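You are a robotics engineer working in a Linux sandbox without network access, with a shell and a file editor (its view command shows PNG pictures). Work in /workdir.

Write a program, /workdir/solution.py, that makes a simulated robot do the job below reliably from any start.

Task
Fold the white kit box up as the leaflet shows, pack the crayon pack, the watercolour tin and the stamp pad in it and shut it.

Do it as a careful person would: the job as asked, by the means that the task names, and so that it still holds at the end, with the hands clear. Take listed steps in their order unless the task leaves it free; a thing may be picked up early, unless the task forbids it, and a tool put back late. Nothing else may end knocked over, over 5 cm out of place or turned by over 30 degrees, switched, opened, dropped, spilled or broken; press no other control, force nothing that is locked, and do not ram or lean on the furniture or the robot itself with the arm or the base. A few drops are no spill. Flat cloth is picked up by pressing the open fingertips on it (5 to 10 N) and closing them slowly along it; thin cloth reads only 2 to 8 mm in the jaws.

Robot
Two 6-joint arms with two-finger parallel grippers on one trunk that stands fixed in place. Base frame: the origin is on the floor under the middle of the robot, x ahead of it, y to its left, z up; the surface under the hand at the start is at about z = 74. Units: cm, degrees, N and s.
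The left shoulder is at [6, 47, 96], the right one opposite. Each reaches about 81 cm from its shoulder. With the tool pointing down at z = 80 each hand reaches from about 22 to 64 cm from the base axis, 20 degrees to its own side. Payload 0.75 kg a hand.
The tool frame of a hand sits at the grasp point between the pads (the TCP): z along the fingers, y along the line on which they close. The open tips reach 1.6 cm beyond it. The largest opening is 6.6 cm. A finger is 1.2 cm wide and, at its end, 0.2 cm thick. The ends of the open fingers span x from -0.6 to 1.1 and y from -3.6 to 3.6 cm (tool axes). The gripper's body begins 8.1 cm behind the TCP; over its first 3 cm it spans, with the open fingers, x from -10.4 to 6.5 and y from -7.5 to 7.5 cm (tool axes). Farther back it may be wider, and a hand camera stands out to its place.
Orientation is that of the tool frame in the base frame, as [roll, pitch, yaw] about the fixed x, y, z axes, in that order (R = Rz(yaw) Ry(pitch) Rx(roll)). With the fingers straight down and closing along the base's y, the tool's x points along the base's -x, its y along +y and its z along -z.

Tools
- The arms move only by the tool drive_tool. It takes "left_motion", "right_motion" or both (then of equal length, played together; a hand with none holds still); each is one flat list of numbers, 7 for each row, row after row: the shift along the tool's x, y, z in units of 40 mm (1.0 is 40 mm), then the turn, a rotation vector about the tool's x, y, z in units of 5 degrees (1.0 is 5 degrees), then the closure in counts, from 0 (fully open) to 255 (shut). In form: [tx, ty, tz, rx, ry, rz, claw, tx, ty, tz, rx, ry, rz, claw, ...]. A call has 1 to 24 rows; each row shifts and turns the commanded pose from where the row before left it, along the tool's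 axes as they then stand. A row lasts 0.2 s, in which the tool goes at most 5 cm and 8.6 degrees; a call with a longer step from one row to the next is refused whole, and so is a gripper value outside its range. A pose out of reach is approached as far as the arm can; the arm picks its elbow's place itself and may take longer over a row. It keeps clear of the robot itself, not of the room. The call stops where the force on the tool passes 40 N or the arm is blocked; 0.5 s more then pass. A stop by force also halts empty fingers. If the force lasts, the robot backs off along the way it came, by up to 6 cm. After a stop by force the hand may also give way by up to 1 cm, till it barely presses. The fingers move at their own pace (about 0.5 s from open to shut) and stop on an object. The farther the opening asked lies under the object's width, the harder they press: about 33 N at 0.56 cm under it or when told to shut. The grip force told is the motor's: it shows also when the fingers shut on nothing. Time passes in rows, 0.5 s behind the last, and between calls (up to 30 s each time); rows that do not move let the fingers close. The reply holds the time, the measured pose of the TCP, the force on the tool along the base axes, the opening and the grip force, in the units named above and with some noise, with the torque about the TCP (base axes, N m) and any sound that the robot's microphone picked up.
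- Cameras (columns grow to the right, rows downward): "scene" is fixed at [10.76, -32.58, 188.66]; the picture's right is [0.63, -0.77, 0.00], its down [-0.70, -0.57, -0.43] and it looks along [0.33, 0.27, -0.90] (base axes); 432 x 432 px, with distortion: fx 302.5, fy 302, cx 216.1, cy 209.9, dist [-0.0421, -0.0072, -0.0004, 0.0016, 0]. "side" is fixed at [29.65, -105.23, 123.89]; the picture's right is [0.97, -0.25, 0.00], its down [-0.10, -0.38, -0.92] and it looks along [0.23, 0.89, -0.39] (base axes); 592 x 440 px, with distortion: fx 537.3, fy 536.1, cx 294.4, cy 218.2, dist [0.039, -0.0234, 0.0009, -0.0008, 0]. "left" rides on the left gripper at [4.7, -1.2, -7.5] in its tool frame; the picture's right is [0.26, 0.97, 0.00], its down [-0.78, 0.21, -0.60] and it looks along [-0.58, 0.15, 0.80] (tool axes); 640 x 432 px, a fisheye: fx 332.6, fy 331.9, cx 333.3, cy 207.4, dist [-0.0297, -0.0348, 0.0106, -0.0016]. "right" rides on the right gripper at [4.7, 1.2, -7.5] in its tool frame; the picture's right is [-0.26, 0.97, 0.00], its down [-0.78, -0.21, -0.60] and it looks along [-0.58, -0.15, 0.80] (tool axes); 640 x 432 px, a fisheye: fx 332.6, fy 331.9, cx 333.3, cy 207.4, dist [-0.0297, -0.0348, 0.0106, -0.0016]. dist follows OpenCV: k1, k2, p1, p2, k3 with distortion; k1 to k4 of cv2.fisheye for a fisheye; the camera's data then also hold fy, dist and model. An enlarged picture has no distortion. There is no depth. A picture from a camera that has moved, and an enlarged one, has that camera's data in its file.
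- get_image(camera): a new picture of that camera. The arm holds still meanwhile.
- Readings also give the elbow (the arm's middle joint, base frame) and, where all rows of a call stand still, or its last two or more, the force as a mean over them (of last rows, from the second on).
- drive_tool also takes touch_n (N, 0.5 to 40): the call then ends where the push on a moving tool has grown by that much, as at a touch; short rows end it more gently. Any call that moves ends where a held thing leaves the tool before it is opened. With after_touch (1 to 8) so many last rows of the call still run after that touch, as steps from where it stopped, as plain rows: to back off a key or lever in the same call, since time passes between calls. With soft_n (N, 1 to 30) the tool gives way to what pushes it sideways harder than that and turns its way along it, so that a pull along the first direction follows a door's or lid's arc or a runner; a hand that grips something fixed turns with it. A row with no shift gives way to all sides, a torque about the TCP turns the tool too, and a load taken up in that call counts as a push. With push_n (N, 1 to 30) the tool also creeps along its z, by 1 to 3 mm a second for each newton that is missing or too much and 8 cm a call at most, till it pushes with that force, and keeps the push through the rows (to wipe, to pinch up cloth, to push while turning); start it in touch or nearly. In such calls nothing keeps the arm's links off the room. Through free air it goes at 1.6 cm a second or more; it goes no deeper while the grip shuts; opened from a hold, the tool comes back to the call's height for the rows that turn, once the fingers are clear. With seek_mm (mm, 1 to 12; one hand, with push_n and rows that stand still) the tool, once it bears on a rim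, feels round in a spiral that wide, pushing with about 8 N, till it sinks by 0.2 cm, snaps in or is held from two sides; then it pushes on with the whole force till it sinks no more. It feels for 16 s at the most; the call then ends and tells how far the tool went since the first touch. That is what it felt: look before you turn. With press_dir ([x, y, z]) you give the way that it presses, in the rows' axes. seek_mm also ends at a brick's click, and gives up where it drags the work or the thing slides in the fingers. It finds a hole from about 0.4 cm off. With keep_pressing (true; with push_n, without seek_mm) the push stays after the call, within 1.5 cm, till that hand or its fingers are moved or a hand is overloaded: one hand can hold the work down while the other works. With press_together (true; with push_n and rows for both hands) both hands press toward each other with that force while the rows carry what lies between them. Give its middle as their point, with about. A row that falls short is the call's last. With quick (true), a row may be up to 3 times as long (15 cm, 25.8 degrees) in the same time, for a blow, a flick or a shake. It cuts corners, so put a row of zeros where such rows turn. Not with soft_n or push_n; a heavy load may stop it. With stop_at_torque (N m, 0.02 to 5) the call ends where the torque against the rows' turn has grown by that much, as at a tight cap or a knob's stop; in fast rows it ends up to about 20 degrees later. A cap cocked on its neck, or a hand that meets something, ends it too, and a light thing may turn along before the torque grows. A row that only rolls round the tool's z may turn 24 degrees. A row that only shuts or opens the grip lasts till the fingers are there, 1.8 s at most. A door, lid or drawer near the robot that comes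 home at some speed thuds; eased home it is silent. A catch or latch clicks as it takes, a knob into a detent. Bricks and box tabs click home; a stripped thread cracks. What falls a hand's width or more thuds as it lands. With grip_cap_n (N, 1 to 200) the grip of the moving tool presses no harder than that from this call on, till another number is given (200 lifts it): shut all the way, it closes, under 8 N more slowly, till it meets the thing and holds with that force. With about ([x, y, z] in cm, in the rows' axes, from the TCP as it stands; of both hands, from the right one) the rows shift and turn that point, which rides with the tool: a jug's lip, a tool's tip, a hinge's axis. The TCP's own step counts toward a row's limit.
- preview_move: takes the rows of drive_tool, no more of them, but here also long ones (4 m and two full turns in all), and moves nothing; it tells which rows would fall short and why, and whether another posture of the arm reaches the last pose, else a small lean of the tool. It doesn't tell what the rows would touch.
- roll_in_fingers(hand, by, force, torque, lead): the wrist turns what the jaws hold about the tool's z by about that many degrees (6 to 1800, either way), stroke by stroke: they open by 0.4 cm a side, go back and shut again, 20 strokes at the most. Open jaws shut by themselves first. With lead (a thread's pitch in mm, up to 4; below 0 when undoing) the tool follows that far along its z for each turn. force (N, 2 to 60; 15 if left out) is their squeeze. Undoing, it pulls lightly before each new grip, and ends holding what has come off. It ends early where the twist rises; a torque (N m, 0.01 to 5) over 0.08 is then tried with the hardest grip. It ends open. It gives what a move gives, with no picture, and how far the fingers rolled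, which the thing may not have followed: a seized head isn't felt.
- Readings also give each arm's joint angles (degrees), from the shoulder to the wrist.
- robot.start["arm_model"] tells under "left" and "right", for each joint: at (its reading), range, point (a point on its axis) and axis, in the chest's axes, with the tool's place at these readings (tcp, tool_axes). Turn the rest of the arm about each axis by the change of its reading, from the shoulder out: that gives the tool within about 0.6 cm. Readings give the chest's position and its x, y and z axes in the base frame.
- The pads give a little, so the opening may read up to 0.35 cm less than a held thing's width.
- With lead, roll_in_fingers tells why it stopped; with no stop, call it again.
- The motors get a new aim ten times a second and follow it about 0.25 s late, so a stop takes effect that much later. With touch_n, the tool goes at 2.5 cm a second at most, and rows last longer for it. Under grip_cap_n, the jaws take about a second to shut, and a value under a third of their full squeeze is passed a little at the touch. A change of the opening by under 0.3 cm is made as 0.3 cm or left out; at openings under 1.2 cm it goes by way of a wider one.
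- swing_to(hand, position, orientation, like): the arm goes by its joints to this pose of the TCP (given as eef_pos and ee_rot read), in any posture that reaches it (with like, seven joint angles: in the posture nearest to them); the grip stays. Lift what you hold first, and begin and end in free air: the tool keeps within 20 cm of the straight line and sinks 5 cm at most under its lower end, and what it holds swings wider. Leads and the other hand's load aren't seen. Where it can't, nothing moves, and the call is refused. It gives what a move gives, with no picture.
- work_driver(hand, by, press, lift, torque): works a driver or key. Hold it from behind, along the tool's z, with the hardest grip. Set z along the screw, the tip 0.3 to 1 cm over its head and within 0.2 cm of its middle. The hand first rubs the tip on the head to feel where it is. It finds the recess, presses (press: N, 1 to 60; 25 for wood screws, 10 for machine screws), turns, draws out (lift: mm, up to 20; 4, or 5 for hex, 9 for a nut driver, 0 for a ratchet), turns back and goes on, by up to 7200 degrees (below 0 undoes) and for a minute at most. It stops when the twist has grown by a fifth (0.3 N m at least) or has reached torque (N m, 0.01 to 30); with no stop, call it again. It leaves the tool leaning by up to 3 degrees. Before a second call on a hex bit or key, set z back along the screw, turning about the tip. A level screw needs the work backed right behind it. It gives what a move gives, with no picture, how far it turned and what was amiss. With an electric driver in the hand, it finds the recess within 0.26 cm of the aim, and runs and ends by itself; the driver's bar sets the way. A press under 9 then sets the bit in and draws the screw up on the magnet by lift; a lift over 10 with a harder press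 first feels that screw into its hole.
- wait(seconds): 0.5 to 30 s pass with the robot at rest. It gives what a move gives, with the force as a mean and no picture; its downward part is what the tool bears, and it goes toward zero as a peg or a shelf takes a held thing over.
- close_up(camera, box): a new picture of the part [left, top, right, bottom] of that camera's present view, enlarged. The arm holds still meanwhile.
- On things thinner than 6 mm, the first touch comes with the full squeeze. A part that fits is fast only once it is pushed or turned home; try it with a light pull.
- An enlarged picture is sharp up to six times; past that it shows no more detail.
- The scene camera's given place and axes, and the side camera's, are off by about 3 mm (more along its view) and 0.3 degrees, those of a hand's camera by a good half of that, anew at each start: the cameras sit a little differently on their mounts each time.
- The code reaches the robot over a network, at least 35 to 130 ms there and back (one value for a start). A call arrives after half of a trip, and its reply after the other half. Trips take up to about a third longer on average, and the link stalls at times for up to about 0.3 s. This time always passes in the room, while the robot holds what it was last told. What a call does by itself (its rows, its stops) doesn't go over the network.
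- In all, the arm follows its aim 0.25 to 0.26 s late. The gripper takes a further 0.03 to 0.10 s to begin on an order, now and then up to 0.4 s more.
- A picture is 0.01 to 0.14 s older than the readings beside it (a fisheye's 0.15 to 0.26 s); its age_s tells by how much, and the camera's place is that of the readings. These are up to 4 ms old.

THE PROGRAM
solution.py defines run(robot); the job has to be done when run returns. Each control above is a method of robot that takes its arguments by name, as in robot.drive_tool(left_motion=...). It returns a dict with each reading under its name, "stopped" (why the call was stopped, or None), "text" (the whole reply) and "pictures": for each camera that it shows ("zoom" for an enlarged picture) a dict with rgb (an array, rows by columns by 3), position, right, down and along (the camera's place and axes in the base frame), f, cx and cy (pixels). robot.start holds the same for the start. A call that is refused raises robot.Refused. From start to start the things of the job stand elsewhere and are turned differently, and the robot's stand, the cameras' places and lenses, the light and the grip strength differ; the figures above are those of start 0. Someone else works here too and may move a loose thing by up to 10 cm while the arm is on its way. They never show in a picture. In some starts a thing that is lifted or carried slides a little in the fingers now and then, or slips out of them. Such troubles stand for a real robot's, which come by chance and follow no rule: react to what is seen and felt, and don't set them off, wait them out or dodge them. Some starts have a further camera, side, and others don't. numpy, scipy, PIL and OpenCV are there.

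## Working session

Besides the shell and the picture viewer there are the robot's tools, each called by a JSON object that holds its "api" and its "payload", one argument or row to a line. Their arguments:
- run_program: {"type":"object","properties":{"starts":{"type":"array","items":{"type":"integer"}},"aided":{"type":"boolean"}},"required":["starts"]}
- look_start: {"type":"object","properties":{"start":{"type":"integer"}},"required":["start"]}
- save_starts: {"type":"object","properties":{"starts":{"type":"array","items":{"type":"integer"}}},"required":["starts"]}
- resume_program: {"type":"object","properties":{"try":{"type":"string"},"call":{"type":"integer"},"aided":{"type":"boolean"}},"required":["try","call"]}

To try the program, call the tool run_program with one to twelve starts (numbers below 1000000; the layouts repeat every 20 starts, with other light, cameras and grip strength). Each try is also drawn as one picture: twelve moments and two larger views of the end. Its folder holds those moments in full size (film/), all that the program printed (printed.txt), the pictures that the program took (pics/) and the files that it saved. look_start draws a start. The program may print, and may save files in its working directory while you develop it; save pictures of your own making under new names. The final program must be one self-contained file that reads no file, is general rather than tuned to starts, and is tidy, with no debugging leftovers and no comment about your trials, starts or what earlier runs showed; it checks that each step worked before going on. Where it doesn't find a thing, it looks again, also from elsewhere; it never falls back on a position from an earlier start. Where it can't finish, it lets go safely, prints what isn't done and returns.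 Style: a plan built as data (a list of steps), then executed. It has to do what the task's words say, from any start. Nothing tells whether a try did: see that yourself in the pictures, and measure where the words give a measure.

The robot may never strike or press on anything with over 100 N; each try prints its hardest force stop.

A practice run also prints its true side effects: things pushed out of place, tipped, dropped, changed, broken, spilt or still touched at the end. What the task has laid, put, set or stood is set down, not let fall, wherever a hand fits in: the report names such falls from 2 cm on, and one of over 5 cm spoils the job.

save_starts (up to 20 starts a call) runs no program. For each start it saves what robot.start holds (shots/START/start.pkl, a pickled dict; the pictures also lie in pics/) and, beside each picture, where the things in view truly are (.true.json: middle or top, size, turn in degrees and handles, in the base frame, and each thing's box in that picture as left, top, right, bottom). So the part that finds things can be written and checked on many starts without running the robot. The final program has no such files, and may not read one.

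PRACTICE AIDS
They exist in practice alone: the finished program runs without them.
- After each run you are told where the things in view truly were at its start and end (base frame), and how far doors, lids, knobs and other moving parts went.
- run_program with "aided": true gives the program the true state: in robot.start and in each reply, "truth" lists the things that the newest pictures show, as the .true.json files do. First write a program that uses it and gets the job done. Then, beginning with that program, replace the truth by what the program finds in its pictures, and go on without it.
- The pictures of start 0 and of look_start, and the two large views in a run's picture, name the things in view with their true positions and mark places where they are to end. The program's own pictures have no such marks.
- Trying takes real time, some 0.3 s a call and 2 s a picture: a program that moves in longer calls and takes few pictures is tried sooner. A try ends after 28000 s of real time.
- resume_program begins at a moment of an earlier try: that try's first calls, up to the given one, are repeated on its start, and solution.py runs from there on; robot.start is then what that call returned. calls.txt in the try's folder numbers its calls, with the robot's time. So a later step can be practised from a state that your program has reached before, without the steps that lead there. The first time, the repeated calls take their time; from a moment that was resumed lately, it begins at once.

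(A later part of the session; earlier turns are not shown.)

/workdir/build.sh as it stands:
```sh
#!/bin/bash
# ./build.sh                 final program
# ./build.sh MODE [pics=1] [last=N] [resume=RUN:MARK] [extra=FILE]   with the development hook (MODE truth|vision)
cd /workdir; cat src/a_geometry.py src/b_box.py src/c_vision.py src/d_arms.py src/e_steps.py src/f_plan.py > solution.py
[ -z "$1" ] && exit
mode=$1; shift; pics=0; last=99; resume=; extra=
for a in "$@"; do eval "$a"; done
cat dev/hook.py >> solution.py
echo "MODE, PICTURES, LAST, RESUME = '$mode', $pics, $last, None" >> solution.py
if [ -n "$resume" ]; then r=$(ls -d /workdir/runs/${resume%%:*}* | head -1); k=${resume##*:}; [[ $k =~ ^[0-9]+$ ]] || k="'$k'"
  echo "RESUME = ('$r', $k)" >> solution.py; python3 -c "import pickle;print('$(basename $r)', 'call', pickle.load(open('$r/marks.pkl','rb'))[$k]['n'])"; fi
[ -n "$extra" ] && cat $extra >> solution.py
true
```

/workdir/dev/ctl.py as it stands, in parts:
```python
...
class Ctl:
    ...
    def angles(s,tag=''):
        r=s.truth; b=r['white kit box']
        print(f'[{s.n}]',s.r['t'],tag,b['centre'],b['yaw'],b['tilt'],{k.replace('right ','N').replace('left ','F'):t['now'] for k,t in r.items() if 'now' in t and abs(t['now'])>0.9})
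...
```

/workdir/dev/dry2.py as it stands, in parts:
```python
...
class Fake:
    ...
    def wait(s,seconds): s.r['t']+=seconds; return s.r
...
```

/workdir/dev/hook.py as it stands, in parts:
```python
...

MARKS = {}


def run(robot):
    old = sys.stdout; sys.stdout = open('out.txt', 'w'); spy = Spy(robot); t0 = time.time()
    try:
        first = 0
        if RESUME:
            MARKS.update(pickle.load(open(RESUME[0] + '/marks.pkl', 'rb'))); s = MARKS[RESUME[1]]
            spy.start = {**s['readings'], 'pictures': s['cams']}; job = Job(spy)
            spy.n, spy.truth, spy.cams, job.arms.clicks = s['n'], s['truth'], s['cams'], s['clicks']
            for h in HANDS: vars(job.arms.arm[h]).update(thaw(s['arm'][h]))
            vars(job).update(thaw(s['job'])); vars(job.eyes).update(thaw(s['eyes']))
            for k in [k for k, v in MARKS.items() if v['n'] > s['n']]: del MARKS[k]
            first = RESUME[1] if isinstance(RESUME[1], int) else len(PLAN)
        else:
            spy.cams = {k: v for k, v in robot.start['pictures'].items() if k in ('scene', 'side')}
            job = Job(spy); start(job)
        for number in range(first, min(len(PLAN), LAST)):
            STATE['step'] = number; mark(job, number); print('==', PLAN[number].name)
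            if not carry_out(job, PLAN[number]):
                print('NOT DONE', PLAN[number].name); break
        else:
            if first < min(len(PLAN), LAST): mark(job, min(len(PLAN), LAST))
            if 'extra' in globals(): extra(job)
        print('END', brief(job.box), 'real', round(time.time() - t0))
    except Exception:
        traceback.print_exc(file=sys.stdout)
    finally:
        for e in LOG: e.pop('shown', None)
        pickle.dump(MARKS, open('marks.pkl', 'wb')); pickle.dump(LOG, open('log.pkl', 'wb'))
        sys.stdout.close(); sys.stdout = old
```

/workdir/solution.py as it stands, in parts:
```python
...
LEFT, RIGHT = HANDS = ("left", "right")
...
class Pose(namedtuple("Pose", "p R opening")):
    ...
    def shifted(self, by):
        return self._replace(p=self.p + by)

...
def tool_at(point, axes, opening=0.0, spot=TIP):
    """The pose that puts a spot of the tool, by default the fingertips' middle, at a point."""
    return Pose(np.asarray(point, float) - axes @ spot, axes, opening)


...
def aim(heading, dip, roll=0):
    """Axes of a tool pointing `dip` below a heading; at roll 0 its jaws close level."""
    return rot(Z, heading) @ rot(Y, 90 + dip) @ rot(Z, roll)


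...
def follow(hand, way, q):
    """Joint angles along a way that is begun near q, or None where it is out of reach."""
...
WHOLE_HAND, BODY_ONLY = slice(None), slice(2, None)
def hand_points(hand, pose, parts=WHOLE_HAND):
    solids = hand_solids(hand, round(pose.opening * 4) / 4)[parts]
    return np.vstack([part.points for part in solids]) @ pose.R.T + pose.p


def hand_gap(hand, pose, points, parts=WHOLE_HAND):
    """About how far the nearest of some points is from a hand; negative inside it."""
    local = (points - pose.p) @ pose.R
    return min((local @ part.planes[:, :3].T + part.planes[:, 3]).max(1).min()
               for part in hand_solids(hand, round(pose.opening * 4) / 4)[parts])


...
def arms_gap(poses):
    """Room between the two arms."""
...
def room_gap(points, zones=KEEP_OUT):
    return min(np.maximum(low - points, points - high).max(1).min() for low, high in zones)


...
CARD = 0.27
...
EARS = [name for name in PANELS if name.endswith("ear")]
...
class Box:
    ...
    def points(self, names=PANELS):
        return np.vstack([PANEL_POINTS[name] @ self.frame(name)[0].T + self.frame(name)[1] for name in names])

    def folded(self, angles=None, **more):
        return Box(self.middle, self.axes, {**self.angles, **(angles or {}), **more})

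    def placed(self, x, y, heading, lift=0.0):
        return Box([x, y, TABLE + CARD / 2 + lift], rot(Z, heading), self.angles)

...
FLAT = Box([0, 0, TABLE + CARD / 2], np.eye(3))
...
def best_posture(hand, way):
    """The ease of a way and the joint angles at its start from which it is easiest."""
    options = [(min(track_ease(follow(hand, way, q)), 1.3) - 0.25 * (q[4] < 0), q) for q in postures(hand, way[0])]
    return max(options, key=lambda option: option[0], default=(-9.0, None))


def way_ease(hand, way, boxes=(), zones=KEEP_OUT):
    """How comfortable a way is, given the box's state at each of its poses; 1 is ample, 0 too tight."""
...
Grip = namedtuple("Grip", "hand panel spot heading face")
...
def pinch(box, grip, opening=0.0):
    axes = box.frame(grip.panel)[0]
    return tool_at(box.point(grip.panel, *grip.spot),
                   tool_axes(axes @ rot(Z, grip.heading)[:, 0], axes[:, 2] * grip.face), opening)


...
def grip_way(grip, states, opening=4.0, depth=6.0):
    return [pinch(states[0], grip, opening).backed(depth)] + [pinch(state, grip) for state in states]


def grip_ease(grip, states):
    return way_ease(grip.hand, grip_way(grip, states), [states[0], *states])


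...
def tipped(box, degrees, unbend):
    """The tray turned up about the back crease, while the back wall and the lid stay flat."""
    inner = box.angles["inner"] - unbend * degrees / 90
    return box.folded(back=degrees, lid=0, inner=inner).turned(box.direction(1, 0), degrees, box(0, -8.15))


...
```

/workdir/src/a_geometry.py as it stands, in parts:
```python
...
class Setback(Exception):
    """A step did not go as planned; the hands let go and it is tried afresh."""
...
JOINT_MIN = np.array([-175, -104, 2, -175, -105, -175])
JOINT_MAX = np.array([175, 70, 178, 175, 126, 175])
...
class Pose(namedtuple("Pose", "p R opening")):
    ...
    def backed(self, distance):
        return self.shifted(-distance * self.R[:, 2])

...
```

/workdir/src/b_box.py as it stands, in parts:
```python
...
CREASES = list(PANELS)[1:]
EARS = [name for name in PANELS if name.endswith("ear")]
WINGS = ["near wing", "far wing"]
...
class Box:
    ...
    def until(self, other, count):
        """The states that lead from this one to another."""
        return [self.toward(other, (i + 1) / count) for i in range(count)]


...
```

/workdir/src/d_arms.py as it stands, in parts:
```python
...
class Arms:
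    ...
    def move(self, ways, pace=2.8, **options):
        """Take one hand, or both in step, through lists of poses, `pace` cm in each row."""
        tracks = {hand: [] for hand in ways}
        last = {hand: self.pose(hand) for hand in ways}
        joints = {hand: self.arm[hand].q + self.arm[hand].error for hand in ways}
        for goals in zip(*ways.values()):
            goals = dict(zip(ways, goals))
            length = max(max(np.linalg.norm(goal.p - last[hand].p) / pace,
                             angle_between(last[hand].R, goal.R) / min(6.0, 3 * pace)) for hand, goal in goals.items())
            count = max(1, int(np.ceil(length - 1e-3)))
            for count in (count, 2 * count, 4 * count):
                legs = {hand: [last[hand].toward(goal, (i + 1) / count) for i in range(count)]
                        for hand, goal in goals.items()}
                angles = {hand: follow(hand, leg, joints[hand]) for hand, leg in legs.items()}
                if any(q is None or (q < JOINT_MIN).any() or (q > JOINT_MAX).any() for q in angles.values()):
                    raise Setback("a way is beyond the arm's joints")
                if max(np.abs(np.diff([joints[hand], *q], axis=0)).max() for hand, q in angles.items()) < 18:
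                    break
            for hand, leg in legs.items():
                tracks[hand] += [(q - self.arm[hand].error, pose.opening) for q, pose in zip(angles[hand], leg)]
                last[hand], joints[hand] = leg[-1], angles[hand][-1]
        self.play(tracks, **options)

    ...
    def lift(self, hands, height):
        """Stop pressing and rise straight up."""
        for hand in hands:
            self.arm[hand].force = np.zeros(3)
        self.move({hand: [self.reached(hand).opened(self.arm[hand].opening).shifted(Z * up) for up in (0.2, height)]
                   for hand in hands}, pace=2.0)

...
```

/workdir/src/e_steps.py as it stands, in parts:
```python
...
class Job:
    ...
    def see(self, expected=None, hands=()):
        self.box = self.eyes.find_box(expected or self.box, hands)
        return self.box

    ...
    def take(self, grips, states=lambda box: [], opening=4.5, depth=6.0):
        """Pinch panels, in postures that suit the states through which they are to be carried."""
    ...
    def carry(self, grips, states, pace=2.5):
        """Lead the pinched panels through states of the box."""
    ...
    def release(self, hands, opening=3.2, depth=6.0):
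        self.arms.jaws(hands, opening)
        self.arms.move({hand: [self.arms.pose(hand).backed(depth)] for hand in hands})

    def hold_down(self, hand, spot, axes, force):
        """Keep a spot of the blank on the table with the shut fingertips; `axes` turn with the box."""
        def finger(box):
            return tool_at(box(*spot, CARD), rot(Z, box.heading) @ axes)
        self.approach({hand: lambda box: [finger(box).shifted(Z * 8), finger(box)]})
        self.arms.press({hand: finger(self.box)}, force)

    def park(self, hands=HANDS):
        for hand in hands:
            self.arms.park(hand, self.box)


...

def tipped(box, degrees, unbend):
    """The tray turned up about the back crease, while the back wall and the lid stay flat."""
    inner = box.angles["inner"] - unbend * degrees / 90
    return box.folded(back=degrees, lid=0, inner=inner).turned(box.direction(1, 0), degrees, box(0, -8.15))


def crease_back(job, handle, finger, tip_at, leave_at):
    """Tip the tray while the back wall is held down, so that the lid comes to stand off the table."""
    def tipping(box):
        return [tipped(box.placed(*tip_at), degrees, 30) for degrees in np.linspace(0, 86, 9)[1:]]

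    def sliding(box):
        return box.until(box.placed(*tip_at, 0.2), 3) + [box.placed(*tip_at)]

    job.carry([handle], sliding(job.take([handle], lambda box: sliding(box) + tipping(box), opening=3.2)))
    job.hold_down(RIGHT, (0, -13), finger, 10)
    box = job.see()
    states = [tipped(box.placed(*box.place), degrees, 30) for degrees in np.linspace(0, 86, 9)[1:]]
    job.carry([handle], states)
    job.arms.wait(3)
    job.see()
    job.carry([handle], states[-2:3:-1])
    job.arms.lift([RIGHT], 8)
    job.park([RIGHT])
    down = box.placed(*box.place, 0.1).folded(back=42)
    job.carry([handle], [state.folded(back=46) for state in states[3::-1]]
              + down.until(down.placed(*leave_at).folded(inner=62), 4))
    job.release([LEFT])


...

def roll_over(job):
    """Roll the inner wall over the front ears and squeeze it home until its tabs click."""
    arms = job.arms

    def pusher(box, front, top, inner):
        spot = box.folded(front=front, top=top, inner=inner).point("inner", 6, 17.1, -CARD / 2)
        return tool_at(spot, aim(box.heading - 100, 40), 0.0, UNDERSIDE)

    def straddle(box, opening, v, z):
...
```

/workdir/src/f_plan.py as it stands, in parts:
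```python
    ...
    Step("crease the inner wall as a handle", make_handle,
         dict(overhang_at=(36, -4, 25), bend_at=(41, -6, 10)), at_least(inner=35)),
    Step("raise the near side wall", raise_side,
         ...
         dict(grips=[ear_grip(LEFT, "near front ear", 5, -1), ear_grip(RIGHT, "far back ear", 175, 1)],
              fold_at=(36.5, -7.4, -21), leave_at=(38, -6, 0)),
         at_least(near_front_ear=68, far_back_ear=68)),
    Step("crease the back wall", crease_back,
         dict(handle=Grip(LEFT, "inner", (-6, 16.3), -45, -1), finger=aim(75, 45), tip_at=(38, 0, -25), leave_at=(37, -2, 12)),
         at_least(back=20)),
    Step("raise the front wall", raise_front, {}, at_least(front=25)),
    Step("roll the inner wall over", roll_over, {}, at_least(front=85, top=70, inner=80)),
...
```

```bash
cd /workdir; python3 - <<'EOF'
import re
s=open('src/d_arms.py').read()
s=s.replace('''                if any(q is None or (q < JOINT_MIN).any() or (q > JOINT_MAX).any() for q in angles.values()):
                    raise Setback("a way is beyond the arm's joints")
''','''                for hand, q in angles.items():
                    if q is None or (q < JOINT_MIN).any() or (q > JOINT_MAX).any():
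                        raise Setback(f"a way is beyond the {hand} arm's joints")
''')
open('src/d_arms.py','w').write(s)
s=open('dev/hook.py').read()
s=s.replace('''        traceback.print_exc(file=sys.stdout)
''','''        traceback.print_exc(file=sys.stdout, limit=-4); where()
''').replace('''MARKS = {}
''','''MARKS = {}


def where():
    tb = sys.exc_info()[2]
    while tb.tb_next: tb = tb.tb_next
    L = tb.tb_frame.f_locals
    print('   ', {k: (np.round(v[-1]) if k == 'q' and v is not None and np.ndim(v) == 2 else v) for k, v in L.items() if k in ('q', 'joints', 'hand', 'needed')}, L['best'][0] if 'best' in L else '')
''')
open('dev/hook.py','w').write(s)
EOF
./build.sh truth; V=1 python3 dev/dry2.py 4 | tail -20
```

```text
== mark 0 call 2 t 0
== crease the inner wall as a handle
  CLOSE ['make_handle', '<lambda>'] {'left room': np.float64(-0.6)}
  CLOSE ['make_handle', '<lambda>'] {'left room': np.float64(-0.2)}
  CLOSE ['jaws', 'make_handle'] {'left room': np.float64(-0.2)}
Traceback (most recent call last):
  File "/workdir/dev/dry2.py", line 44, in <lambda>
    S.carry_out=lambda job,step:(step.action(job,**step.settings),print('   ->',S.brief(job.box),round(f.r['t'])),True)[-1]
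                                 ~~~~~~~~~~~^^^^^^^^^^^^^^^^^^^^^
  File "/workdir/solution.py", line 754, in make_handle
    job.carry([handle], box.until(flat.folded(top=10, inner=60), 2) + [flat.folded(top=14, inner=98)], pace=2.0)
    ~~~~~~~~~^^^^^^^^^^^^^^^^^^^^^^^^^^^^^^^^^^^^^^^^^^^^^^^^^^^^^^^^^^^^^^^^^^^^^^^^^^^^^^^^^^^^^^^^^^^^^^^^^^^
  File "/workdir/solution.py", line 681, in carry
    self.arms.move(ways, pace)
    ~~~~~~~~~~~~~~^^^^^^^^^^^^
  File "/workdir/solution.py", line 498, in move
    raise Setback(f"a way is beyond the {hand} arm's joints")
sol.Setback: a way is beyond the left arm's joints
    {'hand': 'left', 'q': array([ 56.,  71.,  31.,   7., 112.,  72.]), 'joints': {'left': array([47.74, 37.54, 93.81, 30.46, 51.88, 35.8 ])}} 
```

```bash
cd /workdir; sed -i 's/bend_at=(41, -6, 10)/bend_at=(39, -2, 10)/' src/f_plan.py; ./build.sh truth; python3 dev/dry2.py 4 | tail -40
```

```text
== crease the inner wall as a handle
  CLOSE ['make_handle', '<lambda>'] {'left room': np.float64(-0.6)}
  CLOSE ['make_handle', '<lambda>'] {'left room': np.float64(-0.2)}
  CLOSE ['jaws', 'make_handle'] {'left room': np.float64(-0.2)}
   -> [39.  -2.  74.1] th 10 up [0. 0.] top=5 inner=60 37
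== raise the near side wall
   -> [ 40.5 -13.   74.2] th 10 up [0. 0.] top=5 inner=60 near=84 78
== raise the far side wall
  CLOSE ['carry', 'raise_side'] {'right ease': np.float64(-0.1)}
  CLOSE ['jaws', 'release'] {'right ease': np.float64(-0.1)}
   -> [36.  -4.  74.2] th 20 up [0. 0.] top=5 inner=60 near=84 far=84 133
== fold in the first two ears
   -> [35.5  1.5 74.1] th -16 up [0. 0.] top=5 inner=60 near=84 NBE=84 far=84 FFE=84 172
== fold in the other two ears
   -> [38.  -6.  74.1] th 0 up [0. 0.] top=5 inner=60 near=84 NFE=84 NBE=84 far=84 FFE=84 FBE=84 211
== crease the back wall
  CLOSE ['travel', 'approach'] {'left room': np.float64(-1.3)}
  CLOSE ['approach', 'take'] {'left room': np.float64(-1.3)}
  CLOSE ['settle', 'take'] {'left room': np.float64(-1.3)}
  CLOSE ['jaws', 'take'] {'left room': np.float64(-0.1)}
  CLOSE ['carry', 'crease_back'] {'left room': np.float64(-0.0)}
  CLOSE ['carry', 'crease_back'] {'left room': np.float64(-1.3)}
  CLOSE ['jaws', 'release'] {'left room': np.float64(-1.3)}
  CLOSE ['release', 'crease_back'] {'left room': np.float64(-1.4)}
   -> [37.  -2.  74.1] th 12 up [0. 0.] top=5 inner=62 back=42 near=84 NFE=84 NBE=84 far=84 FFE=84 FBE=84 266
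== raise the front wall
  CLOSE ['travel', 'travel'] {'left room': np.float64(-1.4)}
  CLOSE ['carry', 'raise_front'] {'arms': np.float64(-0.8)}
  CLOSE ['jaws', 'release'] {'arms': np.float64(-0.8)}
   -> [37.  -2.  74.1] th 12 up [0. 0.] front=42 top=5 inner=40 back=42 near=84 NFE=84 NBE=84 far=84 FFE=84 FBE=84 298
== roll the inner wall over
  CLOSE ['roll_over', '<lambda>'] {'left table': np.float64(-0.2)}
  CLOSE ['roll_over', '<lambda>'] {'left table': np.float64(-0.7)}
  CLOSE ['roll_over', '<lambda>'] {'left table': np.float64(-1.2)}
  CLOSE ['roll_over', '<lambda>'] {'left table': np.float64(-1.7)}
  CLOSE ['roll_over', '<lambda>'] {'left room': np.float64(-0.5)}
   -> [37.  -2.  74.1] th 12 up [0. 0.] front=42 top=5 inner=40 back=42 near=84 NFE=84 NBE=84 far=84 FFE=84 FBE=84 457
END [37.  -2.  74.1] th 12 up [0. 0.] front=42 top=5 inner=40 back=42 near=84 NFE=84 NBE=84 far=84 FFE=84 FBE=84 real 4
```

```bash
cd /workdir; cat > dev/S.py <<'EOF'
import sys; sys.path.insert(0,'/workdir')
from solution import *
import itertools
WALLS=dict(near=80,far=80,**{e:82 for e in EARS})
TRAY=dict(near=89,far=89,front=90,top=81,inner=98,back=35,**{e:(90 if 'front' in e else 82) for e in EARS})
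def why(hand,way,boxes):
    e,q=best_posture(hand,way)
    if q is None or e<-5: return 'reach'
    t=follow(hand,way,q)
    return dict(joints=round(e,1),q0=np.round(t[0]).astype(int),q1=np.round(t[-1]).astype(int),room=round(min(room_gap(hand_points(hand,p)) for p in way),1),table=round(min(hand_points(hand,p,BODY_ONLY)[:,2].min()-74 for p in way),1),box=round(min(hand_gap(hand,p,b.points(),BODY_ONLY) for p,b in zip(way,boxes)),1))
def best(f,*grids,n=8):
    out=sorted(((round(float(f(*a)),2),a) for a in itertools.product(*grids)),key=lambda x:-x[0])[:n]
    for o in out: print('  ',o)
    return out
EOF
cat > tmp/s1.py <<'EOF'
import sys; sys.path.insert(0,'/workdir/dev')
from S import *
B=FLAT.folded(WALLS,top=3,inner=52)
def L(u,h,x,y,th):
    b=B.placed(x,y,th); st=[b]+[tipped(b,d,30) for d in (30,60,86)]
    if room_gap(b.points())<1.5: return -9
    return grip_ease(Grip(LEFT,'inner',(u,16.3),h,-1),st)
o=best(L,(-6,-2,2),(-45,-55,-65),(36,39,42,45),(-3,0,3),(-45,-30,-15,0),n=14)
for e,(u,h,x,y,th) in o[:3]:
    b=B.placed(x,y,th); st=[b]+[tipped(b,d,30) for d in (30,60,86)]; g=Grip(LEFT,'inner',(u,16.3),h,-1)
    print(why(LEFT,grip_way(g,st),[b]+st))
    def R(hd,dip,roll):
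        p=tool_at(b(0,-13,CARD),aim(th+hd,dip,roll))
        return min(way_ease(RIGHT,[p.shifted(Z*8),p,p,p],[b,b,st[2],st[3]]),min(arms_gap({LEFT:pinch(s,g),RIGHT:p}) for s in st)/3)
    best(R,(60,75,90,105),(35,45,55),(0,90,-90,180),n=4)
EOF
time python3 tmp/s1.py
```

```text
Traceback (most recent call last):
  File "/workdir/tmp/s1.py", line 2, in <module>
    from S import *
  File "/workdir/dev/S.py", line 4, in <module>
    WALLS=dict(near=80,far=80,**{e:82 for e in EARS})
TypeError: dict() got multiple values for keyword argument 'near'

real	0m0.390s
user	0m0.547s
sys	0m0.040s
```

```bash
cd /workdir; sed -i 's/name.endswith("ear")/name.endswith(" ear")/' src/b_box.py; ./build.sh truth; time python3 tmp/s1.py
```

```text
   (0.82, (2, -55, 36, -3, -45))
   (0.82, (2, -55, 39, -3, -45))
   (0.82, (2, -55, 42, -3, -45))
   (0.76, (-6, -65, 36, -3, -45))
   (0.76, (-6, -65, 39, -3, -45))
   (0.76, (-6, -65, 42, -3, -45))
   (0.76, (-2, -65, 36, -3, -45))
   (0.76, (-2, -65, 36, 0, -45))
   (0.76, (-2, -65, 39, -3, -45))
   (0.76, (-2, -65, 39, 0, -45))
   (0.76, (-2, -65, 42, -3, -45))
   (0.76, (-2, -65, 42, 0, -45))
   (0.76, (2, -65, 36, 0, -45))
   (0.76, (2, -65, 39, 0, -45))
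{'joints': np.float64(1.3), 'q0': array([ 27,  39,  94,  72,  41, -62]), 'q1': array([ 76,  42,  47, -37,  72,  30]), 'room': np.float64(1.9), 'table': np.float64(2.9), 'box': np.float64(0.8)}
   (0.05, (90, 55, 90))
   (-0.16, (105, 55, 90))
   (-0.27, (105, 45, 90))
   (-0.37, (90, 55, 0))
{'joints': np.float64(1.3), 'q0': array([ 25,  43,  86,  67,  44, -57]), 'q1': array([ 73,  44,  43, -35,  72,  26]), 'room': np.float64(1.9), 'table': np.float64(2.9), 'box': np.float64(0.8)}
   (0.72, (75, 55, 0))
   (0.64, (60, 55, 0))
   (0.5, (105, 45, 90))
   (0.48, (75, 55, 90))
{'joints': np.float64(1.1), 'q0': array([ 24,  48,  78,  62,  47, -52]), 'q1': array([ 70,  48,  36, -34,  73,  22]), 'room': np.float64(1.8), 'table': np.float64(2.9), 'box': np.float64(0.8)}
   (1.1, (60, 55, 0))
   (0.98, (60, 55, 90))
   (0.87, (75, 45, 0))
   (0.86, (75, 45, 90))
real	0m2.391s
user	0m2.508s
sys	0m0.045s
```

```bash
cd /workdir; cat > tmp/s1.py <<'EOF'
import sys; sys.path.insert(0,'/workdir/dev')
from S import *
B=FLAT.folded(WALLS,top=3,inner=52)
def L(u,h,x,y,th):
    b=B.placed(x,y,th); st=[b]+[tipped(b,d,30) for d in (30,60,84)]
    if room_gap(b.points())<1.5: return -9
    g=Grip(LEFT,'inner',(u,16.3),h,-1); e=grip_ease(g,st)
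    if e<0.4: return e
    def R(hd,dip,roll):
        p=tool_at(b(0,-13,CARD),aim(th+hd,dip,roll))
        return min(way_ease(RIGHT,[p.shifted(Z*8),p,p,p],[b,b,st[2],st[3]]),min(arms_gap({LEFT:pinch(s,g),RIGHT:p}) for s in st)/3)
    r=max((R(*a),a) for a in itertools.product((60,80,100),(45,55),(0,90)))
    RR[(u,h,x,y,th)]=r
    return min(e,r[0])
RR={}
for th in (-35,-25,-15):
    o=best(L,(-6,-2,2),(-55,-65,-75),(39,42),(-3,-1,1),(th,),n=4)
    for e,(u,h,x,y,th) in o[:2]:
        b=B.placed(x,y,th); st=[b]+[tipped(b,d,30) for d in (30,60,84)]; g=Grip(LEFT,'inner',(u,16.3),h,-1)
        print(why(LEFT,grip_way(g,st),[b]+st),RR.get((u,h,x,y,th)))
EOF
time python3 tmp/s1.py | sed 's/np.float64//g;s/array//g'
```

```text
   (0.91, (-6, -75, 39, -1, -35))
   (0.76, (-6, -65, 39, -3, -35))
   (0.76, (-6, -65, 42, -3, -35))
   (0.76, (-2, -65, 39, -1, -35))
{'joints': (0.9), 'q0': ([ 21,  32, 101,  50,  51, -43]), 'q1': ([ 74,  46,  33, -26, 100,  31]), 'room': (1.5), 'table': (4.3), 'box': (5.3)} ((0.9654961508615485), (60, 55, 0))
{'joints': (1.3), 'q0': ([ 24,  29, 111,  68,  40, -58]), 'q1': ([ 76,  41,  44, -32,  88,  36]), 'room': (1.1), 'table': (3.7), 'box': (5.0)} ((0.9484862980752057), (60, 55, 0))
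   (0.62, (-6, -65, 39, -1, -25))
   (0.23, (-6, -55, 39, -3, -25))
   (0.23, (-6, -55, 39, -1, -25))
   (0.23, (-6, -55, 42, -3, -25))
{'joints': (0.9), 'q0': ([ 25,  21, 126,  84,  32, -67]), 'q1': ([ 76,  48,  32, -32,  97,  41]), 'room': (0.9), 'table': (3.7), 'box': (5.0)} ((1.1546123262319907), (100, 45, 0))
{'joints': (0.5), 'q0': ([  31,   22,  133,  123,   29, -100]), 'q1': ([ 78,  45,  42, -40,  87,  47]), 'room': (0.3), 'table': (2.9), 'box': (4.8)} None
   (0.16, (-6, -55, 39, 1, -15))
   (0.16, (-6, -55, 42, 1, -15))
   (0.01, (-6, -55, 39, -1, -15))
   (-4.78, (-2, -55, 39, 1, -15))
{'joints': (0.4), 'q0': ([ 34,  16, 146, -30, -31,  63]), 'q1': ([  77,   44,   42,  140,  -92, -126]), 'room': (0.2), 'table': (2.9), 'box': (4.8)} None
{'joints': (0.3), 'q0': ([ 30,  18, 140, -38, -30,  68]), 'q1': ([  74,   47,   37,  140,  -92, -130]), 'room': (0.2), 'table': (2.9), 'box': (4.8)} None
real	0m1.495s
user	0m1.622s
sys	0m0.042s
```

```bash
cd /workdir; python3 - <<'EOF'
s=open('src/f_plan.py').read()
s=s.replace('fold_at=(36.5, -7.4, -21), leave_at=(38, -6, 0)','fold_at=(36.5, -7.4, -21), leave_at=(39, -5, -24)')
s=s.replace('Grip(LEFT, "inner", (-6, 16.3), -45, -1), finger=aim(75, 45), tip_at=(38, 0, -25), leave_at=(37, -2, 12)','Grip(LEFT, "inner", (-5, 16.2), -68, -1), finger=aim(60, 55), tip_at=(40.5, -2, -35), leave_at=(40, -3, 10)')
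open('src/f_plan.py','w').write(s)
s=open('src/e_steps.py').read()
s=s.replace('np.linspace(0, 86, 9)','np.linspace(0, 84, 9)')
open('src/e_steps.py','w').write(s)
EOF
./build.sh truth; python3 dev/dry2.py 4 | tail -22 | sed 's/np.float64//g;s/array//g'
cat > tmp/s2.py <<'EOF'
import sys; sys.path.insert(0,'/workdir/dev')
from S import *
B=FLAT.folded(WALLS,top=3,inner=52,back=38)
def R(u,v,hd,dip,roll,x,y,th):
    b=B.placed(x,y,th); p=tool_at(b(u,v,CARD),aim(th+hd,dip,roll)); g=Grip(LEFT,'inner',(0,16.1),-90,-1)
    Ls=[pinch(b.folded(front=88,inner=15),g,3.2),pinch(b.folded(front=88,inner=15),g,3.2).backed(5)]
    return min(way_ease(RIGHT,[p.shifted(Z*8),p],[b,b]),min(arms_gap({LEFT:l,RIGHT:p}) for l in Ls)/3)
best(R,(0,),(-3,-4.5),(60,75,90),(55,60,64,70),(0,90,-90,180),(40,),(-3,),(10,))
EOF
python3 tmp/s2.py
```

```text
  CLOSE ['jaws', 'release'] {'right ease': (-0.1)}
   -> [36.  -4.  74.2] th 20 up [0. 0.] top=5 inner=60 near=84 far=84 133
== fold in the first two ears
   -> [35.5  1.5 74.1] th -16 up [0. 0.] top=5 inner=60 near=84 NBE=84 far=84 FFE=84 172
== fold in the other two ears
   -> [39.  -5.  74.1] th -24 up [0. 0.] top=5 inner=60 near=84 NFE=84 NBE=84 far=84 FFE=84 FBE=84 210
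== crease the back wall
Traceback (most recent call last):
  File "/workdir/dev/dry2.py", line 44, in <lambda>
    S.carry_out=lambda job,step:(step.action(job,**step.settings),print('   ->',S.brief(job.box),round(f.r['t'])),True)[-1]
                                 ~~~~~~~~~~~^^^^^^^^^^^^^^^^^^^^^
  File "/workdir/solution.py", line 829, in crease_back
    job.carry([handle], states)
    ~~~~~~~~~^^^^^^^^^^^^^^^^^^
  File "/workdir/solution.py", line 681, in carry
    self.arms.move(ways, pace)
    ~~~~~~~~~~~~~~^^^^^^^^^^^^
  File "/workdir/solution.py", line 498, in move
    raise Setback(f"a way is beyond the {hand} arm's joints")
sol.Setback: a way is beyond the left arm's joints
    {'hand': 'left', 'q': None, 'joints': {'left': ([ 70.68,  39.22,  50.11, -31.75,  85.73,  31.97])}} 

   (0.37, (0, -3, 60, 70, 180, 40, -3, 10))
   (0.22, (0, -3, 75, 70, 180, 40, -3, 10))
   (0.15, (0, -3, 90, 70, 90, 40, -3, 10))
   (0.15, (0, -3, 90, 70, -90, 40, -3, 10))
   (0.11, (0, -3, 75, 70, -90, 40, -3, 10))
   (0.09, (0, -4.5, 60, 60, -90, 40, -3, 10))
   (0.09, (0, -4.5, 75, 64, -90, 40, -3, 10))
   (0.07, (0, -3, 75, 70, 90, 40, -3, 10))
```

```bash
cd /workdir; python3 - <<'EOF'
s=open('src/e_steps.py').read()
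s=s.replace('''def tipped(box, degrees, unbend):''','def tipped(box, degrees):').replace('''box.angles["inner"] - unbend * degrees / 90''','''min(box.angles["inner"], 97 - box.angles["top"] - degrees)''').replace('degrees, 30) for','degrees) for')
open('src/e_steps.py','w').write(s)
EOF
./build.sh truth; python3 dev/dry2.py 4 | tail -17 | sed 's/np.float64//g;s/array//g'
cat > tmp/s2.py <<'EOF'
import sys; sys.path.insert(0,'/workdir/dev')
from S import *
B=FLAT.folded(WALLS,top=3,inner=52,back=36)
def R(u,v,hd,dip,roll,x,y,th,show=False):
    b=B.placed(x,y,th); p=tool_at(b(u,v,CARD),aim(th+hd,dip,roll)); g=Grip(LEFT,'inner',(0,16.1),-90,-1)
    Ls=[pinch(b.folded(front=88,inner=15),g,3.2),pinch(b.folded(front=88,inner=15),g,3.2).backed(5),tool_at(b(6,5,4),aim(th-100,40))]
    sweep=b.folded(front=85,top=8,inner=87).points(['inner'])
    if show: print(why(RIGHT,[p.shifted(Z*8),p],[b,b]),[round(arms_gap({LEFT:l,RIGHT:p}),1) for l in Ls],hand_gap(RIGHT,p,sweep))
    return min(way_ease(RIGHT,[p.shifted(Z*8),p],[b,b]),min(arms_gap({LEFT:l,RIGHT:p}) for l in Ls)/3,hand_gap(RIGHT,p,sweep)/1.2)
for e,a in best(R,(0,3),(-3,-1),(0,20,40),(45,55,65),(0,90,-90),(40,),(-3,),(10,),n=6): R(*a,show=True)
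EOF
python3 tmp/s2.py | sed 's/np.float64//g;s/array//g'
```

```text
Traceback (most recent call last):
  File "/workdir/dev/dry2.py", line 44, in <lambda>
    S.carry_out=lambda job,step:(step.action(job,**step.settings),print('   ->',S.brief(job.box),round(f.r['t'])),True)[-1]
                                 ~~~~~~~~~~~^^^^^^^^^^^^^^^^^^^^^
  File "/workdir/solution.py", line 836, in crease_back
    job.carry([handle], [state.folded(back=46) for state in states[3::-1]]
    ~~~~~~~~~^^^^^^^^^^^^^^^^^^^^^^^^^^^^^^^^^^^^^^^^^^^^^^^^^^^^^^^^^^^^^
  File "/workdir/solution.py", line 681, in carry
    self.arms.move(ways, pace)
    ~~~~~~~~~~~~~~^^^^^^^^^^^^
  File "/workdir/solution.py", line 498, in move
    raise Setback(f"a way is beyond the {hand} arm's joints")
sol.Setback: a way is beyond the left arm's joints
    {'hand': 'left', 'q': ([  51.,   26.,  122.,  -97.,    2., -210.]), 'joints': {'left': ([ 42.04,  28.27, 118.3 ,  74.63,   8.55, -37.89])}} 

   (0.0, (3, -3, 40, 65, 90, 40, -3, 10))
   (-0.01, (0, -1, 20, 65, 90, 40, -3, 10))
   (-0.02, (3, -1, 20, 45, -90, 40, -3, 10))
   (-0.04, (3, -3, 0, 45, 90, 40, -3, 10))
   (-0.04, (3, -1, 0, 45, 90, 40, -3, 10))
   (-0.06, (0, -3, 40, 65, 90, 40, -3, 10))
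{'joints': (1.0), 'q0': ([47, 33, 89,  2, 33, 86]), 'q1': ([47, 42, 90,  3, 23, 85]), 'room': (13.5), 'table': (5.2), 'box': (0.1)} [(0.0), (1.2), (4.3)] 3.425501034348157
{'joints': (1.2), 'q0': ([ 55,  32,  90, -18,  36, 128]), 'q1': ([ 55,  42,  91, -24,  26, 135]), 'room': (10.2), 'table': (5.2), 'box': (0.1)} [(-0.0), (1.6), (4.2)] 1.8455692000550181
{'joints': (0.8), 'q0': ([ 57,  33, 100, -74,  19,   3]), 'q1': ([  57,   44,   99, -103,   19,   33]), 'room': (6.5), 'table': (1.3), 'box': (-0.0)} [(0.1), (1.0), (4.5)] 0.5893729618501222
{'joints': (1.0), 'q0': ([ 60,  35,  96, 114, -36,  11]), 'q1': ([ 60,  45,  95, 100, -33,  28]), 'room': (6.4), 'table': (1.3), 'box': (-0.0)} [(0.1), (2.6), (4.5)] 0.5653480174829086
{'joints': (1.0), 'q0': ([ 61,  37,  92, 117, -38,   9]), 'q1': ([ 61,  47,  91, 105, -35,  24]), 'room': (6.2), 'table': (1.3), 'box': (-0.0)} [(0.1), (1.9), (4.1)] 0.5653480174829077
{'joints': (0.8), 'q0': ([50, 29, 96,  0, 30, 89]), 'q1': ([50, 39, 97,  1, 19, 89]), 'room': (12.1), 'table': (5.2), 'box': (0.1)} [(-0.2), (2.1), (5.3)] 3.4040751076306286
```

```bash
cd /workdir; cat > tmp/s2.py <<'EOF'
import sys; sys.path.insert(0,'/workdir/dev')
from S import *
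B=FLAT.folded(WALLS,top=3,inner=52,back=33)
def R(u,v,hd,dip,roll,lu,face,end,show=False):
    x,y,th=38,-2,12
    b=B.placed(x,y,th); p=tool_at(b(u,v,CARD),aim(th+hd,dip,roll)); g=Grip(LEFT,'inner',(lu,16.1),-90,face)
    e=b.folded(front=88,inner=end)
    Ls=[pinch(e,g,3.2),pinch(e,g,3.2).backed(5),tool_at(b(6,5,4),aim(th-100,40))]
    sweep=b.folded(front=85,top=8,inner=87).points(['inner'])
    if show: print(why(RIGHT,[p.shifted(Z*8),p],[b,b]),[round(arms_gap({LEFT:l,RIGHT:p}),1) for l in Ls],round(hand_gap(RIGHT,p,sweep),1),grip_ease(g,[b,b.folded(front=45,inner=45),e]))
    w=way_ease(RIGHT,[p],[b])
    if w<0.3: return w
    return min(w,min(arms_gap({LEFT:l,RIGHT:p}) for l in Ls)/3,hand_gap(RIGHT,p,sweep)/1.2,grip_ease(g,[b,b.folded(front=45,inner=45),e]))
for e,a in best(R,(-3,0,3),(-3,-1),(10,35,60,80,100),(50,58,66),(0,90,-90,180),(4,),(-1,1),(15,0),n=8): R(*a,show=True)
EOF
time python3 tmp/s2.py | sed 's/np.float64//g;s/array//g'
```

```text
   (1.09, (-3, -3, 80, 66, -90, 4, -1, 0))
   (1.05, (-3, -3, 100, 66, -90, 4, -1, 0))
   (1.05, (-3, -1, 100, 66, -90, 4, -1, 0))
   (1.03, (0, -1, 60, 66, 180, 4, -1, 0))
   (1.02, (-3, -3, 10, 66, -90, 4, -1, 0))
   (1.02, (0, -1, 35, 66, 180, 4, -1, 0))
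   (0.98, (-3, -3, 10, 66, 90, 4, -1, 0))
   (0.98, (-3, -1, 60, 66, 180, 4, -1, 0))
{'joints': (1.3), 'q0': ([  48,   29,   97,   26,   40, -152]), 'q1': ([  48,   38,   98,   34,   31, -162]), 'room': (6.3), 'table': (5.4), 'box': (1.1)} [(3.7), (5.4), (5.9)] 5.8 1.107907083978537
{'joints': (1.0), 'q0': ([  45,   32,   90, -152,  -52,    7]), 'q1': ([  45,   42,   91, -147,  -43,   -1]), 'room': (8.0), 'table': (5.4), 'box': (1.1)} [(4.0), (5.4), (7.4)] 5.6 1.107907083978537
{'joints': (1.0), 'q0': ([  47,   34,   86, -152,  -52,   10]), 'q1': ([  47,   43,   87, -148,  -43,    3]), 'room': (7.6), 'table': (5.4), 'box': (1.2)} [(3.2), (4.0), (6.1)] 3.8 1.107907083978537
{'joints': (1.2), 'q0': ([ 50,  32,  91,  15,  35, 148]), 'q1': ([ 50,  41,  92,  20,  25, 141]), 'room': (10.6), 'table': (6.1), 'box': (1.1)} [(3.1), (5.6), (5.3)] 2.9 1.107907083978537
{'joints': (1.3), 'q0': ([ 61,  28,  97, -24,  38, -34]), 'q1': ([ 61,  38,  98, -32,  28, -24]), 'room': (5.4), 'table': (5.4), 'box': (1.1)} [(3.1), (4.6), (5.2)] 3.3 1.107907083978537
{'joints': (0.8), 'q0': ([  55,   31,   93,   -6,   33, -167]), 'q1': ([  55,   40,   94,   -9,   22, -164]), 'room': (7.1), 'table': (6.1), 'box': (1.3)} [(3.4), (5.1), (4.8)] 1.7 1.107907083978537
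{'joints': (1.3), 'q0': ([ 60,  28,  98, -24,  37, 146]), 'q1': ([ 60,  38,  99, -33,  28, 155]), 'room': (6.2), 'table': (5.4), 'box': (1.0)} [(3.6), (5.1), (6.3)] 2.0 1.107907083978537
{'joints': (1.0), 'q0': ([ 53,  28,  98,  15,  32, 150]), 'q1': ([ 53,  38,  99,  21,  22, 142]), 'room': (7.6), 'table': (6.1), 'box': (1.0)} [(3.6), (6.1), (6.5)] 2.9 1.107907083978537
real	0m5.783s
user	0m5.871s
sys	0m0.050s
```

```bash
cd /workdir; python3 - <<'EOF'
s=open('src/e_steps.py').read()
a=s.index('def crease_back'); b=s.index('def roll_over')
s=s[:a]+'''def sliding(box, place):
    return box.until(box.placed(*place, 0.2), 3) + [box.placed(*place)]


def crease_back(job, tip_at, leave_at):
    """Tip the tray while the back wall is held down, so that the lid comes to stand off the table."""
    handle = Grip(LEFT, "inner", (-5, 16.2), -68, -1)

    def tipping(box):
        return [tipped(box, degrees) for degrees in np.linspace(0, 84, 9)[1:]]

    box = job.take([handle], lambda box: sliding(box, tip_at) + tipping(box.placed(*tip_at)), opening=3.2)
    job.carry([handle], sliding(box, tip_at))
    job.hold_down(RIGHT, (0, -13), aim(60, 55), 10)
    box = job.see()
    box = box.placed(*box.place)
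    job.carry([handle], tipping(box))
    job.arms.wait(3)
    job.see()
    job.carry([handle], tipping(box)[-2:3:-1])
    job.arms.lift([RIGHT], 8)
    job.park([RIGHT])
    job.carry([handle], [state.folded(back=46) for state in tipping(box)[3::-1]]
              + sliding(box.folded(back=38, inner=68), leave_at))
    job.release([LEFT])


def raise_front(job, fold_at):
    """Crease the front wall by the handle, while the right hand holds the base down."""
    handle = Grip(LEFT, "inner", (4, 16.1), -90, -1)

    def raising(box):
        half, up = box.folded(front=45, inner=42), box.folded(front=88, inner=6)
        return box.until(half, 4) + half.until(up, 4)

    box = job.take([handle], lambda box: sliding(box, fold_at) + raising(box.placed(*fold_at)), opening=3.2)
    job.carry([handle], sliding(box, fold_at))
    job.hold_down(RIGHT, (0, -1), aim(60, 66, 180), 16)
    job.carry([handle], raising(job.see()), pace=2.0)
    job.arms.wait(2)
    job.see()
    job.release([LEFT], depth=5.0)
    job.box = job.box.folded(front=42, inner=40)


'''+s[b:]
open('src/e_steps.py','w').write(s)
s=open('src/f_plan.py').read()
s=s.replace('handle=Grip(LEFT, "inner", (-5, 16.2), -68, -1), finger=aim(60, 55), tip_at=(40.5, -2, -35), leave_at=(40, -3, 10)','tip_at=(40.5, -2, -35), leave_at=(38, -3, -14)').replace('raise_front, {}','raise_front, dict(fold_at=(38, -2, 12))')
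open('src/f_plan.py','w').write(s)
EOF
./build.sh truth; python3 dev/dry2.py 4 | tail -17 | sed 's/np.float64//g;s/array//g'; for n in 0 1 2 3 5 6 7 8 9 10 11 12 13 14 15 16 17 18 19; do python3 dev/dry2.py $n | sed -n '2,/near side/p' | grep -v -e make_handle -e '^==' -e '->' | sed "s/^/$n /"; done
```

```text
   -> [39.  -5.  74.1] th -24 up [0. 0.] top=5 inner=60 near=84 NFE=84 NBE=84 far=84 FFE=84 FBE=84 210
== crease the back wall
  CLOSE ['carry', 'crease_back'] {'left ease': (-0.3)}
  CLOSE ['jaws', 'release'] {'left ease': (-0.3)}
  CLOSE ['release', 'crease_back'] {'left ease': (-0.2)}
   -> [38.  -3.  74.1] th -14 up [0. 0.] top=5 inner=68 back=38 near=84 NFE=84 NBE=84 far=84 FFE=84 FBE=84 249
== raise the front wall
   -> [38.  -2.  74.1] th 12 up [0. 0.] front=42 top=5 inner=40 back=38 near=84 NFE=84 NBE=84 far=84 FFE=84 FBE=84 273
== roll the inner wall over
  CLOSE ['roll_over', '<lambda>'] {'left table': (-0.2)}
  CLOSE ['roll_over', '<lambda>'] {'left table': (-0.7)}
  CLOSE ['roll_over', '<lambda>'] {'left table': (-1.2)}
  CLOSE ['roll_over', '<lambda>'] {'left table': (-1.7)}
  CLOSE ['roll_over', '<lambda>'] {'left room': (-0.5)}
   -> [38.  -2.  74.1] th 12 up [0. 0.] front=42 top=5 inner=40 back=38 near=84 NFE=84 NBE=84 far=84 FFE=84 FBE=84 432
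END [38.  -2.  74.1] th 12 up [0. 0.] front=42 top=5 inner=40 back=38 near=84 NFE=84 NBE=84 far=84 FFE=84 FBE=84 real 3
```

```bash
cd /workdir; sed -i 's/leave_at=(38, -3, -14)/leave_at=(37.5, -3, -24)/' src/f_plan.py; ./build.sh truth pics=1; python3 dev/dry2.py 4 | tail -14 | head -7| sed 's/np.float64//g;s/array//g'
cat > o.sh <<'EOF'
#!/bin/bash
# out.txt of the newest run (all its starts), or of runs matching $1
n=${1:-$(ls /workdir/runs | tail -1 | cut -c1-3)}; for d in /workdir/runs/$n*/; do echo "#### $d"; cut -c1-${W:-210} $d/out.txt | tail -${T:-1000}; done
EOF
```

```text
   -> [39.  -5.  74.1] th -24 up [0. 0.] top=5 inner=60 near=84 NFE=84 NBE=84 far=84 FFE=84 FBE=84 210
== crease the back wall
   -> [37.5 -3.  74.1] th -24 up [0. 0.] top=5 inner=68 back=38 near=84 NFE=84 NBE=84 far=84 FFE=84 FBE=84 248
== raise the front wall
   -> [38.  -2.  74.1] th 12 up [0. 0.] front=42 top=5 inner=40 back=38 near=84 NFE=84 NBE=84 far=84 FFE=84 FBE=84 272
== roll the inner wall over
  CLOSE ['roll_over', '<lambda>'] {'left table': (-0.2)}
```

{"api": "run_program", "payload": {
  "starts": [4],
  "aided": true
}}

```text
start 4: the program ran to its end; ended at 220 s after 173 calls; force stops 0; side effects: none; picture: runs/069_start4/film.png
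truly, at the start (base frame, cm): white kit box middle [39.1, -1.5, 74.1], turned -159.0 degrees; crayon pack middle [36.7, 34.2, 75.4], turned -100.0 degrees; white kit box inside top [39.1, -1.6, 74.3], turned -159.0 degrees; watercolour tin middle [45.7, 32.1, 75.4], turned -105.0 degrees; stamp pad middle [54.6, 29.9, 75.5], turned -99.0 degrees; white kit box right front ear middle [24.0, 4.3, 74.1], turned to -0.0 degrees (shut 90.0, open 0.0); white kit box right side middle [27.8, -5.8, 74.1], turned to 0.0 degrees (shut 90.0, open 0.0); white kit box front wall middle [35.2, 8.6, 74.1], turned to -0.0 degrees (shut 90.0, open 0.0); white kit box wall top middle [34.2, 11.4, 74.1], turned to -0.0 degrees (shut 90.0, open 0.0); white kit box inner wall middle [33.1, 14.2, 74.1], turned to -0.0 degrees (shut 90.0, open 0.0); white kit box right back ear middle [31.6, -15.8, 74.1], turned to 0.0 degrees (shut 90.0, open 0.0); white kit box back wall middle [42.9, -11.6, 74.1], turned to -0.0 degrees (shut 90.0, open 0.0); white kit box left front ear middle [46.5, 12.9, 74.1], turned to -0.0 degrees (shut 90.0, open 0.0); white kit box left side middle [50.3, 2.8, 74.1], turned to 0.0 degrees (shut 90.0, open 0.0); goods board middle [45.7, 32.1, 74.3], turned -103.0 degrees; white kit box left back ear middle [54.2, -7.2, 74.1], turned to 0.0 degrees (shut 90.0, open 0.0)
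truly, at the end (base frame, cm): white kit box middle [35.7, 1.3, 74.2], turned 163.0 degrees; crayon pack middle [36.7, 34.2, 75.4], turned -100.0 degrees; white kit box inside top [35.6, 1.1, 74.3], turned 163.0 degrees; watercolour tin middle [45.7, 32.1, 75.4], turned -105.0 degrees; stamp pad middle [54.6, 29.9, 75.5], turned -99.0 degrees; white kit box lid flap middle [26.4, -28.3, 74.2], turned to 0.4 degrees (shut 90.0, open 0.0); white kit box right front ear middle [29.3, 14.6, 76.7], turned to -0.2 degrees (shut 90.0, open 0.0); white kit box inner wall middle [40.3, 16.1, 76.5], turned to 55.6 degrees (shut 90.0, open 0.0); goods board middle [45.7, 32.1, 74.3], turned -103.0 degrees; white kit box lid middle [29.4, -18.9, 74.1], turned to 0.0 degrees (shut 90.0, open 0.0); white kit box left lid wing middle [39.8, -22.5, 74.2], turned to 0.6 degrees (shut 90.0, open 0.0); white kit box wall top middle [39.8, 14.5, 74.2], turned to 2.8 degrees (shut 90.0, open 0.0); white kit box front wall middle [38.9, 11.6, 74.2], turned to 0.8 degrees (shut 90.0, open 0.0); white kit box right lid wing middle [18.8, -15.9, 74.2], turned to 1.4 degrees (shut 90.0, open 0.0); white kit box left back ear middle [42.0, -11.9, 76.7], turned to -1.4 degrees (shut 90.0, open 0.0); white kit box right side middle [26.1, 4.3, 76.7], turned to 76.1 degrees (shut 90.0, open 0.0)
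truly, parts that move: white kit box right front ear turns from 90 (shut) to 0 (open) degrees: -0 at the start, -2 to 0.1 on the way, -0.2 at the end; white kit box right side turns from 90 (shut) to 0 (open) degrees: 0 at the start, -1.1 to 135.9 on the way, 76.1 at the end; white kit box front wall turns from 90 (shut) to 0 (open) degrees: -0 at the start, -2.4 to 10.8 on the way, 0.8 at the end; white kit box wall top turns from 90 (shut) to 0 (open) degrees: -0 at the start, -0.2 to 13.5 on the way, 2.8 at the end; white kit box inner wall turns from 90 (shut) to 0 (open) degrees: -0 at the start, -0 to 99.8 on the way, 55.6 at the end; white kit box right back ear turns from 90 (shut) to 0 (open) degrees: 0 at the start, -2 to 140.7 on the way, 80.3 at the end; white kit box back wall turns from 90 (shut) to 0 (open) degrees: -0 at the start, -2 to 3.7 on the way, -0 at the end; white kit box left front ear turns from 90 (shut) to 0 (open) degrees: -0 at the start, -1.3 to 142.9 on the way, 81.5 at the end
```

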